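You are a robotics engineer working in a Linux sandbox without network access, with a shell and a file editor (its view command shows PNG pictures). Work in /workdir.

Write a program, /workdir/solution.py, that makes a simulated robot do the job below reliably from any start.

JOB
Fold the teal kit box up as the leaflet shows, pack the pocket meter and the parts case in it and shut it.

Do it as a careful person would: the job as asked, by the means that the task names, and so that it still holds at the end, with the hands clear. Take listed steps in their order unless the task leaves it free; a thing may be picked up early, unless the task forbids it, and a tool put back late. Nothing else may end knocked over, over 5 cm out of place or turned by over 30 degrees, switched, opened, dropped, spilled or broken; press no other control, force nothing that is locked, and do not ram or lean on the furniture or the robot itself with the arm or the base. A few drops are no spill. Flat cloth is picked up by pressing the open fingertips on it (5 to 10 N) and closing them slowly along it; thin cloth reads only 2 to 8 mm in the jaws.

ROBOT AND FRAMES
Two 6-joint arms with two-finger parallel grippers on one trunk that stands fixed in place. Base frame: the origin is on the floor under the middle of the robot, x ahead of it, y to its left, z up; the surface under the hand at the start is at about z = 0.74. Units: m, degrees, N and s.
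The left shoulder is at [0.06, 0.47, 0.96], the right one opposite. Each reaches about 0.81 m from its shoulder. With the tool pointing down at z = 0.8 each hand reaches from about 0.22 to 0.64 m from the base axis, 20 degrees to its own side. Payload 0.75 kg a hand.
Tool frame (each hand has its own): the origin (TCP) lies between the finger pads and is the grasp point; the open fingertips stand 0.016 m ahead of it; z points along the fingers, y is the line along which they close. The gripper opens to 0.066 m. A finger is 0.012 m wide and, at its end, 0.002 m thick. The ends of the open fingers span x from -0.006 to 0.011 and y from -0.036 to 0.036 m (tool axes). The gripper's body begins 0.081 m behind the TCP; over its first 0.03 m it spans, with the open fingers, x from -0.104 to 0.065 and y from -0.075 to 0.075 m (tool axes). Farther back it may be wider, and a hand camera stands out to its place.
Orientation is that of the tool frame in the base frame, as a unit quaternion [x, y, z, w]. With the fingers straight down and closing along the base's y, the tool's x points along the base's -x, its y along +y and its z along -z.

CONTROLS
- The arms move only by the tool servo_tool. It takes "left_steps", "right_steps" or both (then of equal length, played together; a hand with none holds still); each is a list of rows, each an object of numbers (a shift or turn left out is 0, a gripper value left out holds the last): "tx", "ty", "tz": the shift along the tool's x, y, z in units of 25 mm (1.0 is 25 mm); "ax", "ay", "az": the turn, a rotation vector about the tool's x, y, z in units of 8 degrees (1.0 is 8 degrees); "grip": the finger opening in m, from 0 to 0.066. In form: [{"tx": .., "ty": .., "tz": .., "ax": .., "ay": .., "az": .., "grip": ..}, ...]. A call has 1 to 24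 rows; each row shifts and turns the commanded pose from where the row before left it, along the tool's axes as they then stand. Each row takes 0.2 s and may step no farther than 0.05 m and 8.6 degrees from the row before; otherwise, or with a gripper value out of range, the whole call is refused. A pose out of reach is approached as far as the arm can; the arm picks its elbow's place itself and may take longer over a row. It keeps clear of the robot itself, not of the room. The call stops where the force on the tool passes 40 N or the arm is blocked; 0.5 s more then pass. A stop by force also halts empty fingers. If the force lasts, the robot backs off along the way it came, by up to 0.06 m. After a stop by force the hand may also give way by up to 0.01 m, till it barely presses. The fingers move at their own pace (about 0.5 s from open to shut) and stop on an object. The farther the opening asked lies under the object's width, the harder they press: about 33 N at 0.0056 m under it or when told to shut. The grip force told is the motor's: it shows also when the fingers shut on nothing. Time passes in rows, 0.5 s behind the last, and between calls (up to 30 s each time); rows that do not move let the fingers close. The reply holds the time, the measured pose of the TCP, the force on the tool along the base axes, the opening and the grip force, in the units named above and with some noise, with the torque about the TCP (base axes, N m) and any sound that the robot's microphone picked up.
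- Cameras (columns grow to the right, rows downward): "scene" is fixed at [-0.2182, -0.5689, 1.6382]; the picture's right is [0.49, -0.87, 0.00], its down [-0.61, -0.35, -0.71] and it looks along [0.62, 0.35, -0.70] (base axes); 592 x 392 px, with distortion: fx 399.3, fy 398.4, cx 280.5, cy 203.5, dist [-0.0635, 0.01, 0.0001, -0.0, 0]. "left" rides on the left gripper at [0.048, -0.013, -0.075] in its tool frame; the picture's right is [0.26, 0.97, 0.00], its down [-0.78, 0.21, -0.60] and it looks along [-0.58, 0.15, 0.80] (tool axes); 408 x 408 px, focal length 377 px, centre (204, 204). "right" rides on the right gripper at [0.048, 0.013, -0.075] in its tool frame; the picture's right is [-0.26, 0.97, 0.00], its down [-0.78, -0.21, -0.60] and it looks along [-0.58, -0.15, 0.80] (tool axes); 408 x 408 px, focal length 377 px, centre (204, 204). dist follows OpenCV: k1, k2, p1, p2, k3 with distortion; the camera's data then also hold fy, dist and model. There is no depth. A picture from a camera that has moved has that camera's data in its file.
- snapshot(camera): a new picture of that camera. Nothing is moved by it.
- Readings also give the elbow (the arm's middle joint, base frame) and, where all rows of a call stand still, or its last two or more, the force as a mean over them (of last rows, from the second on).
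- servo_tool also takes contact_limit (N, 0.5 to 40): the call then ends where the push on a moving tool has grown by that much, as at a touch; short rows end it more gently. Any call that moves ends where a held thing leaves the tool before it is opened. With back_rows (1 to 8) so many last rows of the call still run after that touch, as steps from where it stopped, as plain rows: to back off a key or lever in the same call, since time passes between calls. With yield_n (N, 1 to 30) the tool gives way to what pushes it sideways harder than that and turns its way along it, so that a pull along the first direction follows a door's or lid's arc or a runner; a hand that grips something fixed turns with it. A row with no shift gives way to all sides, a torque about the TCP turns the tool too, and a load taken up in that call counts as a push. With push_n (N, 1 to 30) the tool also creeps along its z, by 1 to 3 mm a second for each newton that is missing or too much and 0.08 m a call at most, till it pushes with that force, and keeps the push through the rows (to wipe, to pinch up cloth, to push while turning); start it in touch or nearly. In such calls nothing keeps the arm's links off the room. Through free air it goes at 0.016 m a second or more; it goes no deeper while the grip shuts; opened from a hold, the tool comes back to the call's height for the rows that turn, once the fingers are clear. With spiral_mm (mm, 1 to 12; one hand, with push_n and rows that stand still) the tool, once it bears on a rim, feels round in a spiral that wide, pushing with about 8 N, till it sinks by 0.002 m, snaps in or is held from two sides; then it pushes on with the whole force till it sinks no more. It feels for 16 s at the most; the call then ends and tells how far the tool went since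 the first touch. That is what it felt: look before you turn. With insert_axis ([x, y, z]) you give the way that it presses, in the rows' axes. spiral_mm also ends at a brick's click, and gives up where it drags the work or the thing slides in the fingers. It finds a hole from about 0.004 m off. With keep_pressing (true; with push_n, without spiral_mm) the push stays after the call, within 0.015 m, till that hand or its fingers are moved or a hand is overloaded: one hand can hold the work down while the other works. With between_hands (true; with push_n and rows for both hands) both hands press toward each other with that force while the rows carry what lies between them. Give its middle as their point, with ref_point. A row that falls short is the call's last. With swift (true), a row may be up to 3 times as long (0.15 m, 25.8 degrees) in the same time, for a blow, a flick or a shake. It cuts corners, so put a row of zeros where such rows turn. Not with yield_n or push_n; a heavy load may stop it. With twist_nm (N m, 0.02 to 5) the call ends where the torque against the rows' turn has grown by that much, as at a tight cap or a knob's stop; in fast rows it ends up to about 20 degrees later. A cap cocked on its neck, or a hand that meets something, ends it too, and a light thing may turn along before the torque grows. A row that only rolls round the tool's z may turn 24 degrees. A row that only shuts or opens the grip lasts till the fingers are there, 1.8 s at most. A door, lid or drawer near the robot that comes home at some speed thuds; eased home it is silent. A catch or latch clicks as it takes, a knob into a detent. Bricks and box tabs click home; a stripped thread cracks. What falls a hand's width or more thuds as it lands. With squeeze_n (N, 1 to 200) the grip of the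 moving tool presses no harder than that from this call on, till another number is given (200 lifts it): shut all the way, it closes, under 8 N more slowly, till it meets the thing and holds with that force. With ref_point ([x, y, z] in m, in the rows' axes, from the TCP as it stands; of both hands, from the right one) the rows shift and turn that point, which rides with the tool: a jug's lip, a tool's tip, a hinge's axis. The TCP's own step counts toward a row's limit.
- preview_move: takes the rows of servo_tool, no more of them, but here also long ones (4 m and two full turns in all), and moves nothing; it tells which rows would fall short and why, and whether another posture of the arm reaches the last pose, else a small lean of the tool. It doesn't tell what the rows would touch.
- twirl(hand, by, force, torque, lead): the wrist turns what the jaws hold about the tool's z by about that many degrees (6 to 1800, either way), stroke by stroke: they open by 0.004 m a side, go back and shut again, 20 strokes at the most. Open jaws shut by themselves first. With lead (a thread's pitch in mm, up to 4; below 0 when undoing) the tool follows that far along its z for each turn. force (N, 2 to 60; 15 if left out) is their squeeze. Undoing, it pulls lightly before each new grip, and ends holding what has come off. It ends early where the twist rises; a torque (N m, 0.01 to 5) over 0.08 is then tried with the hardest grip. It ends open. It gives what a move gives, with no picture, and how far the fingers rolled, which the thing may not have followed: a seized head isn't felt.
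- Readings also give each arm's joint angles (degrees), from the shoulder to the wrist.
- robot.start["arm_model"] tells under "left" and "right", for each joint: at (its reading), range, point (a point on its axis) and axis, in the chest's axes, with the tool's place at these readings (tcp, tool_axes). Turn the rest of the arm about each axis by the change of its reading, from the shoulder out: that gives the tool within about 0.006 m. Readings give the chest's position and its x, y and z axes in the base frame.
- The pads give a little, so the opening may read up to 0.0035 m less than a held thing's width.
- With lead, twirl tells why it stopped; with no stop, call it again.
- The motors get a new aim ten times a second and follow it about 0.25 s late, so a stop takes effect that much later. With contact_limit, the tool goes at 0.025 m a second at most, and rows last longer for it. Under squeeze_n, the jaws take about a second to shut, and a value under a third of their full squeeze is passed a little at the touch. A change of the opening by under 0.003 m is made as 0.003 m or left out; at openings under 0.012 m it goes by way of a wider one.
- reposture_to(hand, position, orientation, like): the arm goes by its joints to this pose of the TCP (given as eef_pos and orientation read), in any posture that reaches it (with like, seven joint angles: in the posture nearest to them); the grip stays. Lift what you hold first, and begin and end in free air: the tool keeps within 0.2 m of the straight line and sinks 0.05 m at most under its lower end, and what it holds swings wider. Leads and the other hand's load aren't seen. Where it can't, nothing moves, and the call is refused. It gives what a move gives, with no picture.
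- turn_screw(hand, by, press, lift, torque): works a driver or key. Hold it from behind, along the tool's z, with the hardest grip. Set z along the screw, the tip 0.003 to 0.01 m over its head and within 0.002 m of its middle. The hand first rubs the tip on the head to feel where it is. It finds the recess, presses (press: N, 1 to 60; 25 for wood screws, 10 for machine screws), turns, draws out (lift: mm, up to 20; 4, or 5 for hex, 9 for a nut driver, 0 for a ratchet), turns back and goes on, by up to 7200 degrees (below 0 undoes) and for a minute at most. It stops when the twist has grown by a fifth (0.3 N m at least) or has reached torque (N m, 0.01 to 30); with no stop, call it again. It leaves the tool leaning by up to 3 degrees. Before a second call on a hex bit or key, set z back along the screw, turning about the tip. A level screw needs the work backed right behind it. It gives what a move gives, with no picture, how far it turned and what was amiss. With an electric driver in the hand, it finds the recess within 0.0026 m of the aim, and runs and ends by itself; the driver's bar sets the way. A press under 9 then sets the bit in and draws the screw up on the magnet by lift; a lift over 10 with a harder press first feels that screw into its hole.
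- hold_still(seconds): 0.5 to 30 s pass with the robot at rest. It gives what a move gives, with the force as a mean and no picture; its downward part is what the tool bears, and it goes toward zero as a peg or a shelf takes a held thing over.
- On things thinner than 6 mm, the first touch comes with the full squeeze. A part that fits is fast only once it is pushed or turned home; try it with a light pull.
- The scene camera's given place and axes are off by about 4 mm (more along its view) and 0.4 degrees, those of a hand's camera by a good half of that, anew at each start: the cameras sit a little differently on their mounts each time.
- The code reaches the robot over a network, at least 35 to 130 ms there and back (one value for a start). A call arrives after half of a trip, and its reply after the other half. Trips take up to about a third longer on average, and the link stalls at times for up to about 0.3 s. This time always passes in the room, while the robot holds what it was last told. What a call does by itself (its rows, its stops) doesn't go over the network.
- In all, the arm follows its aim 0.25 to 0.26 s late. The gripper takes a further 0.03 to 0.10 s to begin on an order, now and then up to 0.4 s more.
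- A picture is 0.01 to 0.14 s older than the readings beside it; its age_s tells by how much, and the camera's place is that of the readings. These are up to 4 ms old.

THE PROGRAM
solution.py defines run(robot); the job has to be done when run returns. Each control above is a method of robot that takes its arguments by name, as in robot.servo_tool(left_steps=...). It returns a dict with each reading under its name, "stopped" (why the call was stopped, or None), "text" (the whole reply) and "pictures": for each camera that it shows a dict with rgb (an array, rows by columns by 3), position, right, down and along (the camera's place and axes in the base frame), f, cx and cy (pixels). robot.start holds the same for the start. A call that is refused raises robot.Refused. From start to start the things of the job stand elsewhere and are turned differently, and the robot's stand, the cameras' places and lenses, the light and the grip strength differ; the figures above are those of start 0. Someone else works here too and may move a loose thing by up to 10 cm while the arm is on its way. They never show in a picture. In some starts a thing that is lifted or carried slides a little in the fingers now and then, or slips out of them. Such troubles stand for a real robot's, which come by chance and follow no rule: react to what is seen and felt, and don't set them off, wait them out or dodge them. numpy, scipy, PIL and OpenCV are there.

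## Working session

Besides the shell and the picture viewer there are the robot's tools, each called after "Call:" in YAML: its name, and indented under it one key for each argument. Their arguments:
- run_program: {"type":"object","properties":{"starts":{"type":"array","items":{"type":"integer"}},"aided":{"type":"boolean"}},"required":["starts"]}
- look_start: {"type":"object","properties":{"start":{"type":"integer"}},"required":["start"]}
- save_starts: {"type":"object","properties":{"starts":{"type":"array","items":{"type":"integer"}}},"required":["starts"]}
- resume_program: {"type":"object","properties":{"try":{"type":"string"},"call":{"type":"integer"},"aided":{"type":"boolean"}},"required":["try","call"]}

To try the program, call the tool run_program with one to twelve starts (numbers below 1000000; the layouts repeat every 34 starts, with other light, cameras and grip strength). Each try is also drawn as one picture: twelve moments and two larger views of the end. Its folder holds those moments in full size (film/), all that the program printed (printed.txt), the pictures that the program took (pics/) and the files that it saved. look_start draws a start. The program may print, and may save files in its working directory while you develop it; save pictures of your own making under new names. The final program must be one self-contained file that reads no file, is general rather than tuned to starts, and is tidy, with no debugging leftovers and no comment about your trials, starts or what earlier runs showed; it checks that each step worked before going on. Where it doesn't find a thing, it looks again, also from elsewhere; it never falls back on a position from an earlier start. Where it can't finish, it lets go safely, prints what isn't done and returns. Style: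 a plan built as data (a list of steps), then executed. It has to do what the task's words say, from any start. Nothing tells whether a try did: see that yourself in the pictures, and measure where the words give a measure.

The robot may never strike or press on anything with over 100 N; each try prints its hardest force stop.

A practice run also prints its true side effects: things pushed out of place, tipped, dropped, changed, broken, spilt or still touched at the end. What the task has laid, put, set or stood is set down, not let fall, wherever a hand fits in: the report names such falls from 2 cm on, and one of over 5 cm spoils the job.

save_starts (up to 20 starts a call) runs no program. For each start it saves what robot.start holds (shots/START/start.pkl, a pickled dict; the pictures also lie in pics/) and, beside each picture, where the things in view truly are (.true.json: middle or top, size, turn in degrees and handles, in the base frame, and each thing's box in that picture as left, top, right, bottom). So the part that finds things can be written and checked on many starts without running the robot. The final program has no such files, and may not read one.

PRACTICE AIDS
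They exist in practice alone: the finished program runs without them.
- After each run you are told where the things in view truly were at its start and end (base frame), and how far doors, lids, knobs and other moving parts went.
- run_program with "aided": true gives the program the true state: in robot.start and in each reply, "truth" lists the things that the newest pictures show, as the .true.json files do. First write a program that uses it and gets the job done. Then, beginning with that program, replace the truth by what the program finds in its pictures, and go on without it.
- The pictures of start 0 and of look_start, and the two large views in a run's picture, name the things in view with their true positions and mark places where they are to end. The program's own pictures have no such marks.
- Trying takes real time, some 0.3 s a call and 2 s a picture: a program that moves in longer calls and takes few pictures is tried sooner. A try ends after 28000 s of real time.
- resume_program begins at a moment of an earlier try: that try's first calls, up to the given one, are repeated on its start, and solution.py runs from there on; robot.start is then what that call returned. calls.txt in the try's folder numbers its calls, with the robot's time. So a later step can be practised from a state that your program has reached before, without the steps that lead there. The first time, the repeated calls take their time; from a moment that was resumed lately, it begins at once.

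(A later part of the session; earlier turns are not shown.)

Call:
resume_program:
  try: "051_start0"
  call: 238
  aided: true

```text
start 0: the program ran to its end; ended at 662 s after 57 calls; force stops 0; side effects: none; picture: runs/052_start0/film.png
truly, at the start (base frame, m): teal kit box middle [0.414, -0.004, 0.742], turned 169.0 degrees; pocket meter middle [0.435, 0.295, 0.748], turned 27.0 degrees; teal kit box inside top [0.413, -0.005, 0.743], turned 169.0 degrees; parts case middle [0.573, -0.283, 0.748], turned -154.0 degrees; teal kit box right front ear middle [0.326, 0.128, 0.742], turned to 0.0 degrees (shut 90.0, open 0.0); teal kit box wall top middle [0.44, 0.133, 0.742], turned to 0.0 degrees (shut 90.0, open 0.0); teal kit box inner wall middle [0.445, 0.16, 0.742], turned to 0.0 degrees (shut 90.0, open 0.0); teal kit box front wall middle [0.434, 0.106, 0.742], turned to 0.0 degrees (shut 90.0, open 0.0); teal kit box right side middle [0.304, 0.017, 0.742], turned to -0.0 degrees (shut 90.0, open 0.0); teal kit box left front ear middle [0.544, 0.086, 0.742], turned to 0.0 degrees (shut 90.0, open 0.0); teal kit box right back ear middle [0.284, -0.092, 0.742], turned to -0.0 degrees (shut 90.0, open 0.0); teal kit box left side middle [0.523, -0.025, 0.742], turned to -0.0 degrees (shut 90.0, open 0.0); parts holder middle [0.58, -0.86, 0.75], turned -90.0 degrees; teal kit box back wall middle [0.393, -0.113, 0.742], turned to -0.1 degrees (shut 90.0, open 0.0); orange pulley middle [0.351, 0.475, 0.762], turned 180.0 degrees; box leaflet middle [0.68, 0.042, 0.873], turned -101.0 degrees
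truly, at the end (base frame, m): teal kit box middle [0.375, -0.001, 0.741], turned -178.0 degrees; pocket meter middle [0.374, 0.027, 0.751], turned 92.0 degrees; teal kit box inside top [0.375, -0.003, 0.743], turned -178.0 degrees; parts case middle [0.373, -0.042, 0.751], turned -88.0 degrees; teal kit box left back ear middle [0.436, -0.083, 0.766], turned to 89.3 degrees (shut 90.0, open 0.0); teal kit box right back ear middle [0.318, -0.086, 0.766], turned to 89.8 degrees (shut 90.0, open 0.0); teal kit box left side middle [0.461, 0.002, 0.766], turned to 90.0 degrees (shut 90.0, open 0.0); teal kit box right side middle [0.288, -0.004, 0.766], turned to 89.4 degrees (shut 90.0, open 0.0); teal kit box wall top middle [0.372, 0.082, 0.791], turned to 88.5 degrees (shut 90.0, open 0.0); teal kit box back wall middle [0.378, -0.112, 0.745], turned to 7.8 degrees (shut 90.0, open 0.0); teal kit box inner wall middle [0.372, 0.078, 0.767], turned to 90.6 degrees (shut 90.0, open 0.0); teal kit box lid middle [0.382, -0.213, 0.776], turned to 12.2 degrees (shut 90.0, open 0.0); teal kit box left lid wing middle [0.464, -0.207, 0.795], turned to 88.5 degrees (shut 90.0, open 0.0); teal kit box right lid wing middle [0.298, -0.212, 0.795], turned to 86.8 degrees (shut 90.0, open 0.0); orange pulley middle [0.351, 0.475, 0.762], turned 180.0 degrees; pulley rest middle [0.35, 0.475, 0.745], turned -90.0 degrees
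truly, parts that move: teal kit box right front ear turns from 90 (shut) to 0 (open) degrees: 0 at the start, 0 to 89.6 on the way, 89.6 at the end; teal kit box wall top turns from 90 (shut) to 0 (open) degrees: 0 at the start, 0 to 88.7 on the way, 88.5 at the end; teal kit box inner wall turns from 90 (shut) to 0 (open) degrees: 0 at the start, 0 to 90.6 on the way, 90.6 at the end; teal kit box front wall turns from 90 (shut) to 0 (open) degrees: 0 at the start, 0 to 0 on the way, 0 at the end; teal kit box right side turns from 90 (shut) to 0 (open) degrees: -0 at the start, -0 to 89.5 on the way, 89.4 at the end; teal kit box left front ear turns from 90 (shut) to 0 (open) degrees: 0 at the start, 0 to 0 on the way, 0 at the end; teal kit box right back ear turns from 90 (shut) to 0 (open) degrees: -0 at the start, -0 to 90 on the way, 89.8 at the end; teal kit box left side turns from 90 (shut) to 0 (open) degrees: -0 at the start, -0 to 90.2 on the way, 90 at the end
```

```bash
cd /workdir && ./o
```

```text
== /workdir/runs/052_start0
#242 wing astride r tip [111.2 -222.3 109.0] err [-0.8 0.9 -0.2] 0.2d F [4.1 -0.1 5.1] w49.9 | [0.373, -0.002] -179.0 0 bw=28 ld=15
#243 gripped r tip [110.4 -221.0 109.1] err [-1.6 2.2 -0.1] 0.2d F [-12.9 0.0 -0.1] w2.0 | [0.373, -0.002] -179.0 0 bw=28 ld=14
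#244 turned r tip [49.9 -211.7 117.1] err [-1.9 3.0 -2.5] 1.6d F [14.7 8.8 -7.4] w2.3 | [0.373, -0.002] -178.0 0 bw=26 llw=148 ld=13 lf=-14
#245 dwelt r tip [52.1 -211.1 117.8] err [-3.5 1.7 -1.8] 1.3d F [6.2 6.4 -7.4] w2.3 | [0.373, -0.003] -179.0 0 bw=28 llw=148 ld=10 lf=-13
#248 out r tip [74.5 -229.3 180.2] err [0.8 -0.3 0.3] 0.3d F [-2.3 0.7 -9.4] w29.6 | [0.373, -0.003] -178.0 0 bw=27 llw=88 ld=14 lf=-1
#251 wing astride r tip [-110.7 -224.8 105.2] err [1.3 1.3 -0.6] 0.3d F [-9.0 -4.9 6.2] w49.9 | [0.373, -0.003] -178.0 0 bw=27 llw=88 ld=14 lf=-1
#252 gripped r tip [-110.1 -224.4 105.8] err [1.9 1.6 0.0] 0.4d F [7.7 5.0 0.2] w2.0 | [0.373, -0.003] -178.0 0 bw=25 llw=88 ld=13 lf=-1
#253 turned r tip [-66.3 -219.7 114.2] err [-5.0 -2.9 -2.3] 3.3d F [-18.1 -8.5 3.5] w2.7 | [0.375, -0.002] -177.0 0 bw=24 llw=88 ld=14 lf=-17 rlw=144
#254 dwelt r tip [-65.6 -221.2 114.9] err [-2.1 -2.6 -1.5] 1.8d F [-6.9 -4.9 3.9] w3.1 | [0.377, 0.0] -177.0 0 bw=27 llw=88 ld=10 lf=-16 rlw=145
#257 out r tip [-81.8 -234.3 176.0] err [-1.0 1.2 -0.4] 0.2d F [-0.4 0.0 -10.2] w29.6 | [0.376, -0.001] -178.0 0 bw=29 llw=88 ld=11 lf=-6 rlw=87
#260 flap astride r tip [-0.1 -267.1 141.0] err [-0.1 -0.9 0.5] 0.1d F [4.8 -1.6 6.0] w65.9 | [0.376, -0.001] -178.0 0 bw=29 llw=88 ld=11 lf=-6 rlw=87
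#261 gripped r tip [-0.2 -266.2 139.9] err [-0.2 -0.0 -0.7] 0.4d F [1.5 -1.2 -0.4] w2.0 | [0.376, -0.001] -178.0 0 bw=28 llw=88 ld=11 lf=-6 rlw=87
#262 turned r tip [2.9 -280.8 29.9] err [1.9 4.2 0.9] 1.2d F [-9.6 -7.0 6.2] w2.0 | [0.375, -0.002] -178.0 0 llw=88 ld=4 lf=-6 rlw=87
#263 dwelt r tip [3.1 -280.6 29.6] err [2.1 4.4 0.6] 1.1d F [-5.1 -3.8 4.8] w2.0 | [0.375, -0.002] -178.0 0 llw=88 ld=4 lf=-6 rlw=87
#266 out r tip [1.7 -240.2 171.0] err [0.7 -0.5 0.0] 0.7d F [-0.7 -1.2 -8.7] w29.6 | [0.375, -0.002] -178.0 0 bw=8 llw=88 ld=12 lf=-6 rlw=87
#275 at pocket meter l tip [158.8 365.2 5.0] err [-0.1 0.5 1.0] 0.2d F [4.1 -0.9 4.7] w65.9 | [0.375, -0.002] -178.0 0 bw=8 llw=88 ld=12 lf=82 rlw=87
#276 gripped l tip [158.6 365.4 4.2] err [-0.2 0.7 0.2] 0.2d F [-0.8 0.6 -1.9] w51.1 | [0.375, -0.002] -178.0 0 bw=8 llw=88 ld=12 lf=82 rlw=87
#280 down l tip [-0.3 26.6 5.9] err [-0.3 -1.4 -0.1] 0.3d F [-1.0 1.2 5.3] w51.1 | [0.375, -0.002] -178.0 0 bw=8 llw=88 ld=12 lf=82 rlw=87
#286 at parts case r tip [188.3 -288.7 5.3] err [0.3 0.0 1.3] 0.5d F [5.0 1.7 3.6] w65.9 | [0.375, -0.001] -178.0 0 bw=8 llw=88 ld=12 lf=82 rlw=87
#287 gripped r tip [187.0 -288.5 2.4] err [-1.1 0.3 -1.6] 0.3d F [3.4 0.9 0.8] w49.1 | [0.375, -0.001] -178.0 0 bw=8 llw=88 ld=12 lf=82 rlw=87
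#291 down r tip [-0.5 -41.5 4.6] err [-0.5 -1.5 -1.4] 0.3d F [-6.2 -8.1 5.1] w49.1 | [0.375, -0.001] -178.0 0 bw=8 llw=88 ld=12 lf=82 rlw=87
#295  r tip [0.3 -39.1 122.8] err [0.3 0.9 -0.2] 0.2d F [-1.0 -1.8 -8.0] w58.1 | [0.375, -0.001] -178.0 0 bw=8 llw=88 ld=12 lf=82 rlw=87
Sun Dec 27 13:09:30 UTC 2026
```

```bash
cd /workdir; ls; ls dev; wc -l dev/*.py; cat mk o res mont
```

```text
dev
mk
mont
o
pics
res
runs
shots
solution.py
start0
view
an1.py
an2.py
an3.py
an4.py
an5.py
an6.py
an7.py
base0.py
exp.py
fit0.py
fit1.pkl
fit1.py
kp.py
kp2.py
kp3.py
maps.py
motion.py
ortho.py
prim.py
prim_old.py
resume.pkl
wls.py
   22 dev/an1.py
   17 dev/an2.py
   16 dev/an3.py
   24 dev/an4.py
   13 dev/an5.py
   19 dev/an6.py
   13 dev/an7.py
  107 dev/base0.py
   12 dev/exp.py
   70 dev/fit0.py
   88 dev/fit1.py
   23 dev/kp.py
   10 dev/kp2.py
   10 dev/kp3.py
   21 dev/maps.py
  209 dev/motion.py
   11 dev/ortho.py
  192 dev/prim.py
  273 dev/prim_old.py
   19 dev/wls.py
 1169 total
#!/bin/bash
cd /workdir; cat dev/motion.py dev/prim.py dev/exp.py > solution.py; python3 -c "import ast;ast.parse(open('solution.py').read())"
#!/bin/bash
d=$(ls -d /workdir/runs/*_start* | sort | tail -1); n=$(basename $d | cut -d_ -f1)
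for x in /workdir/runs/${n}_*; do echo "== $x"; cat $x/out.txt | sed 's/| box/|/; s/, 0.74.\]/]/; s/ (the readings are from.*//' | cut -c1-200; tail -4 $x/printed.txt; done; date
#!/usr/bin/env python3
import sys,pickle,glob
d=glob.glob(f'/workdir/runs/{sys.argv[1]}*')[0]
log=pickle.load(open(d+'/log.pkl','rb'))
e=[e for e in log if e['n']==int(sys.argv[2])][-1]
pickle.dump({k:v for k,v in e.items() if k not in('r','read')},open('/workdir/dev/resume.pkl','wb')); print(d,e['t'],e['kind'])
#!/usr/bin/env python3
# mont [run] pattern... : tile pictures of a run into view/a.png
import sys,glob,os,cv2,numpy as np
args=sys.argv[1:]; scale=1.0; cols=3
while args and args[0].startswith('-'):
    if args[0]=='-s': scale=float(args[1])
    if args[0]=='-c': cols=int(args[1])
    args=args[2:]
d=sorted(glob.glob('/workdir/runs/*_start*'))[-1]
if args and '_start' in args[0]: d='/workdir/runs/'+args[0]; args=args[1:]
fs=[f for a in (args or ['pics/*.png']) for f in sorted(glob.glob(d+'/'+a))]
ims=[]
for f in fs:
    im=cv2.resize(cv2.imread(f),None,fx=scale,fy=scale,interpolation=cv2.INTER_CUBIC if scale>1 else cv2.INTER_AREA); cv2.putText(im,os.path.basename(f)[:-4],(4,14),0,0.45,(0,255,255),1); ims.append(im)
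H=max(i.shape[0] for i in ims); W=max(i.shape[1] for i in ims); cols=min(cols,len(ims)); rows=-(-len(ims)//cols)
o=np.zeros((H*rows,W*cols,3),np.uint8)
for k,i in enumerate(ims): o[k//cols*H:k//cols*H+i.shape[0],k%cols*W:k%cols*W+i.shape[1]]=i
cv2.imwrite('/workdir/view/a.png',o); print(len(ims),o.shape)
```

```bash
cd /workdir; cat dev/motion.py
```

```text
import numpy as np, os, sys, time, pickle, re
import cv2
from scipy.spatial.transform import Rotation as Rot
np.set_printoptions(precision=4, suppress=True, linewidth=200)
HANDS=('left','right')
SH={'left':np.array([0.06,0.47,0.96]),'right':np.array([0.06,-0.47,0.96])}
TIP=np.array([0.003,0,0.016])
UP=np.array([0,0,1.])
def unit(v):
    v=np.asarray(v,float); return v/np.linalg.norm(v)
def Rx(d):
    c,s=np.cos(np.radians(d)),np.sin(np.radians(d)); return np.array([[1,0,0],[0,c,-s],[0,s,c]])
def Ry(d):
    c,s=np.cos(np.radians(d)),np.sin(np.radians(d)); return np.array([[c,0,s],[0,1,0],[-s,0,c]])
def Rz(d):
    c,s=np.cos(np.radians(d)),np.sin(np.radians(d)); return np.array([[c,-s,0],[s,c,0],[0,0,1]])
def rotv(v): return Rot.from_rotvec(np.radians(v)).as_matrix()
def vrot(R): return np.degrees(Rot.from_matrix(R).as_rotvec())
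def rot(axis,deg): return rotv(unit(axis)*deg)
DOWN=np.diag([-1.,1,-1])
def tool(az,tilt,roll=0): return Rz(az)@Ry(-tilt)@DOWN@Rz(roll)
def frame(z,y):
    z=unit(z); y=unit(np.asarray(y,float)-z*np.dot(y,z)); return np.array([np.cross(y,z),y,z]).T
def azim(h,p):
    d=np.asarray(p)-SH[h]; return np.degrees(np.arctan2(d[1],d[0]))
def ik(h,p,R):
    w=p-0.2*R[:,2]-SH[h]
    az=np.degrees(np.arctan2(w[1],w[0])); r=np.hypot(w[0],w[1]); d=np.linalg.norm(w)
    a,b=0.30594,0.3
    c=(d*d-a*a-b*b)/(2*a*b)
    if abs(c)>1: return None
    e=np.degrees(np.arccos(c))
    q2=np.degrees(np.arctan2(r,w[2])-np.arctan2(b*np.sin(np.radians(e)),a+b*c))-11.31; q4=e+11.31
    F=Rz(az)@Ry(q2+q4-90); z=F.T@R[:,2]
    q6=np.degrees(np.arccos(np.clip(z[0],-1,1))); q5=np.degrees(np.arctan2(z[1],-z[2]))
    y=(F@Rx(q5)@Ry(q6)).T@R[:,1]
    return np.array([az,q2,q4,q5,q6,np.degrees(np.arctan2(y[2],y[1]))])
def fk(h,q):
    A=Rz(q[0]); el=SH[h]+A@Ry(q[1])@np.array([0.06,0,0.3]); F=A@Ry(q[1]+q[2]-90); w=el+F[:,0]*0.3
    G=F@Rx(q[3])@Ry(q[4]); T=G@Rx(q[5])
    return w+0.2*G[:,0],np.array([-T[:,2],T[:,1],T[:,0]]).T,np.array([UP,A[:,1],A[:,1],F[:,0],G[:,1],G[:,0]]),np.array([SH[h],SH[h],el,w,w,w])
def pose(r,h): return np.array(r[h+'_eef_pos']),Rot.from_quat(r[h+'_orientation']).as_matrix()
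def gravity(h,q):
    p,R,ax,o=fk(h,q)
    masses=[(0.54,o[2],2),(1.0,(o[2]+o[3])/2,3),(1.0,0.6*o[3]+0.4*p-0.006*R[:,0],6)]
    g=np.zeros(6)
    for m,c,n in masses: g[:n]+=m*(np.cross(c-o[:n],-UP)*ax[:n]).sum(1)
    return g
SAG=np.array([0,-1.5,-0.95,-9.6,-4.3,-46]); FR0=np.array([0.18,0.53,0.55,0.17,0.31,0.24]); FR1=np.array([0,0.5,0,0.3,0,0])
KP=np.array([2.0,4.3,4.3,0.4,0.65,0.15])
def spheres(h,q,w):
    p,R,ax,o=fk(h,q); S=[]
    for s in (-1,1):
        S+=[(0.003,s*(w/2+0.001),0.012,0.004),(0.003,s*(w/2+0.002),0.002,0.007)]
        for z,hw,t in ((-0.012,0.006,0.005),(-0.028,0.009,0.007),(-0.045,0.012,0.009),(-0.06,0.016,0.011)):
            S+=[(0.004+k*hw,s*(w/2+t),z,t+0.002) for k in (-1,1)]
    S+=[(x,y,-0.097,0.02) for x in (-0.016,0.016) for y in (-0.057,-0.028,0,0.028,0.057)]
    S+=[(0.048,-0.013 if h=='left' else 0.013,-0.08,0.018),(-0.083,-0.008,-0.108,0.028),(-0.083,0.008,-0.108,0.028),(-0.05,0,-0.118,0.02)]
    S+=[(0,0,z,0.033) for z in (-0.13,-0.165,-0.2)]
    S=np.array(S); S[:,:3]=p+S[:,:3]@R.T
    return np.r_[S,[[*(o[3]+(o[2]-o[3])*t),0.035] for t in (0.15,0.3,0.5,0.7,1)]]
def plate(S): return (np.hypot(np.maximum(S[:,0]-0.18,0),np.maximum(S[:,2]-0.835,0))-S[:,3]).min()
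def gap(A,B): return (np.linalg.norm(A[:,None,:3]-B[None,:,:3],axis=2)-A[:,None,3]-B[None,:,3]).min()
class Bot:
    def __init__(s,robot):
        s.robot=robot; s.r=robot.start; s.log=[]; s.truth={}; s.n=0; s.rest={}; s.lost=set()
        s.cmd={h:pose(s.r,h) for h in HANDS}
        s.off={h:np.zeros(6) for h in HANDS}; s.dp={h:np.zeros(3) for h in HANDS}
        s.goal={h:s.where(h) for h in HANDS}
        s.bias={h:np.zeros((2,6)) for h in HANDS}
        s.grip={h:s.r[h+'_gripper_width'] for h in HANDS}
        s.out=open('out.txt','w'); s.note(s.r,'start',None)
    def say(s,*a): print(*a,file=s.out,flush=True)
    def note(s,r,kind,arg):
        for t in r.get('truth',[]): s.truth[t['name'].replace('teal kit box ','')]=t
        if 'left_eef_pos' in r: s.r=r
        extra=[l for l in r['text'].split('\n') if not l.startswith(('left_','right_','chest','t:','taken')) and 'joints allow' not in l and 'stops so far' not in l]
        if extra: s.say('   >>',extra)
        s.log.append(dict(kind=kind,arg=arg,r=r,read=s.r,cmd=dict(s.cmd),truth=dict(s.truth),n=s.n,goal=dict(s.goal),bias={h:v.copy() for h,v in s.bias.items()},grip=dict(s.grip),t=s.r['t']))
    def save(s): pickle.dump(s.log,open('log.pkl','wb'))
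    def snap(s,cam):
        r=s.robot.snapshot(camera=cam); s.n+=1; s.note(r,'snap',cam); return r['pictures'][cam]
    def q(s,h): return ik(h,*pose(s.r,h))
    def true(s,h,q):
        p,R,ax,_=fk(h,q); R=rotv(s.off[h]@ax)@R
        return p+s.dp[h]+R@TIP,R
    def where(s,h): return s.true(h,s.q(h))
    def joints(s,h,tip,R):
        p=np.asarray(tip)-R@TIP-s.dp[h]; Rr=R
        for i in range(3):
            q=ik(h,p,Rr)
            if q is None: return None
            Rr=rotv(-s.off[h]@fk(h,q)[2])@R
        return ik(h,p,Rr)
    def sync(s,h,q=None):
        p,R=fk(h,q)[:2] if q is not None else pose(s.r,h)
        r=s.robot.reposture_to(hand=h,position=list(map(float,p)),orientation=list(map(float,Rot.from_matrix(R).as_quat()))); s.n+=1
        s.cmd[h]=(p,R); s.note(r,'repost',h); s.goal[h]=s.where(h)
    def line(s,h,wps,step=0.02,turn=5):
        p0,R0=s.goal[h]; out=[]
        for p1,R1 in wps:
            p1=np.asarray(p1,float); R1=R0 if R1 is None else R1; rv=vrot(R0.T@R1)
            n=int(max(1,np.ceil(np.linalg.norm(p1-p0)/step-1e-6),np.ceil(np.linalg.norm(rv)/turn-1e-6)))
            out+=[s.joints(h,p0+(p1-p0)*i/n,R0@rotv(rv*i/n)) for i in range(1,n+1)]
            p0,R0=p1,R1
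        assert all(q is not None for q in out),'unreachable'
        return out
    def jline(s,h,tip,R):
        q0=s.q(h); q1=s.joints(h,tip,R); assert q1 is not None,'unreachable'
        n=int(max(1,np.ceil(np.max(abs(q1-q0)/[3,3,4,6,5,7]))))
        return [q0+(q1-q0)*i/n for i in range(1,n+1)]
    def commands(s,h,qs,force,still=False):
        at=s.q(h); out=[]; way=np.zeros(6); run=np.zeros(6)
        for i,q in enumerate(qs):
            d=q-at; new=np.sign(d)*(abs(d)>0.04)*(not still)
            run=np.where(new*way<0,0,run)+abs(d)*abs(new); way=new
            at=np.where(way!=0,q,at); load=sag=SAG*gravity(h,q)
            if force is not None:
                p,R,ax,o=fk(h,q); f=np.asarray(force,float); f=f[i] if f.ndim>1 else f; at_=f[3:] if len(f)>3 else np.zeros(3)
                load=load+np.cross(ax,p+R@(TIP+at_)-o)@f[:3]/KP
            out.append(q+load+way*(FR0+FR1*np.maximum(abs(load),abs(sag)))+np.where(way>0,s.bias[h][0],np.where(way<0,s.bias[h][1],s.bias[h].mean(0))))
        s.rest[h]=q+load+s.bias[h].mean(0)
        return out,way*(run>0.5)
    def play(s,paths,grip=None,force=None,learn=False,still=(),**kw):
        grip=grip or {}; force=force or {}
        grips={h:np.broadcast_to(g,len(paths[h])) if h in paths else [g] for h,g in grip.items()}; grip={h:float(g[-1]) for h,g in grips.items()}
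        n=max(len(v) for v in paths.values()); cm={}; ways={}
        g=min(gap(*[spheres(h,paths[h][min(i,len(paths[h])-1)] if h in paths else s.q(h),grip.get(h,s.grip[h])) for h in HANDS]) for i in range(n))
        if g<0.01: s.say('   hands near',round(g*1000))
        if g<-0.015: raise SystemExit
        g=min(plate(spheres(h,q,grip.get(h,s.grip[h]))) for h,v in paths.items() for q in v)
        if g<0.01: s.say('   plate near',round(g*1000))
        for h,v in paths.items():
            c,ways[h]=s.commands(h,v,force.get(h),h in still); cm[h]=[fk(h,q)[:2] for q in c+[c[-1]]*(n-len(c))]
            s.goal[h]=s.true(h,v[-1])
        s.grip.update(grip); moving=paths; paths=dict(paths)
        for h in HANDS:
            if h not in paths and s.rest.get(h) is not None and 'squeeze_n' not in kw: paths[h]=None; cm[h]=[fk(h,s.rest[h])[:2]]*n; s.rest[h]=None
        k=0
        while k<n:
            rows={h:[] for h in paths}; cur={h:s.cmd[h] for h in paths}; index=[]
            while k<n:
                m=max(int(np.ceil(max(np.linalg.norm(cm[h][k][0]-cur[h][0])/0.048,np.linalg.norm(vrot(cur[h][1].T@cm[h][k][1]))/8.4,1e-3))) for h in paths)
                if index and len(index)+m>24: break
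                for h in paths:
                    dp=(cm[h][k][0]-cur[h][0])/m; rv=vrot(cur[h][1].T@cm[h][k][1])/m
                    for j in range(m):
                        row=dict(zip(['tx','ty','tz','ax','ay','az'],map(float,[*(dp@cur[h][1]/0.025),*(rv/8)])))
                        if h in grip: row['grip']=float(grips[h][min(k,len(grips[h])-1)])
                        rows[h].append(row); cur[h]=(cur[h][0]+dp,cur[h][1]@rotv(rv))
                index+=[k]*m; k+=1
            r=s.robot.servo_tool(**{h+'_steps':rows[h] for h in paths},**kw); s.n+=1
            s.cmd.update(cur)
            s.note(r,'servo',dict(q={h:v[-1] for h,v in moving.items()},way=ways,last=k>=n,force=force,learn=learn))
            if r['stopped']:
                for h in paths: q=s.q(h); s.cmd[h]=fk(h,q+SAG*gravity(h,q))[:2]; s.lost.add(h)
                if 'left the tool' in r['stopped']:
                    k=min(index[int(re.search(r'row (\d+)',r['text']).group(1))-1]+1,n-1); continue
                for h in paths: s.goal[h]=s.where(h); s.rest[h]=None
                return r
            if 'out of reach' in r['text']:
                s.save(); raise SystemExit
        if learn:
            for h,v in moving.items():
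                e=np.clip(v[-1]-s.q(h),-1,1)
                s.bias[h][0]+=0.6*e*(ways[h]>0); s.bias[h][1]+=0.6*e*(ways[h]<0)
        return r
    def go(s,h,wps,grip=None,force=None,step=0.02,turn=5,**kw):
        return s.play({h:s.line(h,wps,step,turn)},None if grip is None else {h:grip},{h:force},**kw)
    def to(s,h,p,R=None,**kw): return s.go(h,[(p,R)],**kw)
    def fly(s,h,p,R,grip=None):
        if h in s.lost: q=s.q(h); s.sync(h,q+SAG*gravity(h,q)); s.lost.discard(h)
        p=np.asarray(p,float); q0=s.q(h); q1=s.joints(h,p,R); assert q1 is not None,'unreachable'
        o='left' if h=='right' else 'right'; other=spheres(o,s.q(o),s.grip[o]); side=np.array([0,1 if h=='left' else -1,0])
        def seg(a,b):
            n=int(max(1,np.ceil(np.max(abs(b-a)/[3,3,4,6,5,7])))); return [a+(b-a)*i/n for i in range(1,n+1)]
        best=None; zmin=min(p[2],s.where(h)[0][2])
        for back,up in ((0,0),(0,.04),(.06,.03),(.12,.03),(.18,.06)):
            via=[q0]+([s.joints(h,t+side*back+UP*up,Q) for t,Q in (s.where(h),(p,R))] if back+up else [])+[q1]
            if any(v is None for v in via): continue
            qs=sum((seg(a,b) for a,b in zip(via,via[1:])),[]); S=[spheres(h,q,0.066) for q in qs]
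            g=min(min(gap(x,other)-0.015,plate(x)-0.005,(x[:,2]-x[:,3]).min()-min(zmin-0.015,0.81)) for x in S)
            if best is None or g>best[0]+0.002: best=(g,qs)
            if g>0: break
        if best[0]<0: s.say('   tight fly',round(best[0]*1000))
        return s.play({h:best[1]},None if grip is None else {h:grip},learn=True)
    def settle(s,h,tol=0.001):
        for i in range(3):
            if np.linalg.norm(s.where(h)[0]-s.goal[h][0])<tol: break
            s.play({h:[s.joints(h,*s.goal[h])]*1},learn=True)
    def box(s):
        t=s.truth['teal kit box']; c=np.array(t['centre']); c[2]=0.74; yaw=t['yaw']-180
        a,b=s.truth.get('front wall'),s.truth.get('lid')
        return c,Rz(yaw)
    def show(s,h,tag=''):
        p,R=s.where(h); pc,Rc=s.goal[h]; t=s.truth.get('teal kit box'); c,B=s.box()
        ang=' '.join('%s=%.0f'%(''.join(w[0] for w in k.split())+('d' if k=='lid' else ''),v['now']) for k,v in sorted(s.truth.items()) if 'now' in v and abs(v['now'])>0.9 and (abs(v['now']-90)>2.5 or 'lid' in k or 'back wall' in k))
        f=lambda v,k=1000:'[%s]'%' '.join('%.1f'%x for x in np.asarray(v)*k)
        s.say(f'#{s.n} {tag} {h[0]} tip',f((p-c)@B),'err',f((p-pc)@B),'%.1fd'%np.linalg.norm(vrot(R@Rc.T)),'F',f(np.array(s.r[h+'_contact_force'])@B,1),'w%.1f'%(s.r[h+'_gripper_width']*1000),'| box',t['centre'],t['yaw'],t['tilt'],ang)
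CAL={0:dict(left=([0.708,-0.04,-0.04,-2.909,0.148,4.926],[0,0,1]),right=([-0.6525,-0.43,-0.43,1.34,-0.475,1.58],[-2.5,4,1.3]))}
def run(robot):
    b=Bot(robot)
    for h in HANDS: b.off[h]=np.array(CAL[0][h][0]); b.dp[h]=np.array(CAL[0][h][1])/1000; b.goal[h]=b.where(h)
    if os.path.exists('/workdir/dev/resume.pkl'):
        st=pickle.load(open('/workdir/dev/resume.pkl','rb'))
        if abs(st['t']-b.r['t'])<0.5 and b.r['t']>0: b.cmd=st['cmd']; b.n=st['n']; b.bias=st['bias']; b.grip=st['grip']; b.goal=st['goal']; b.truth={**st['truth'],**b.truth}
    try: body(b)
    except SystemExit: pass
    finally: b.save()
```

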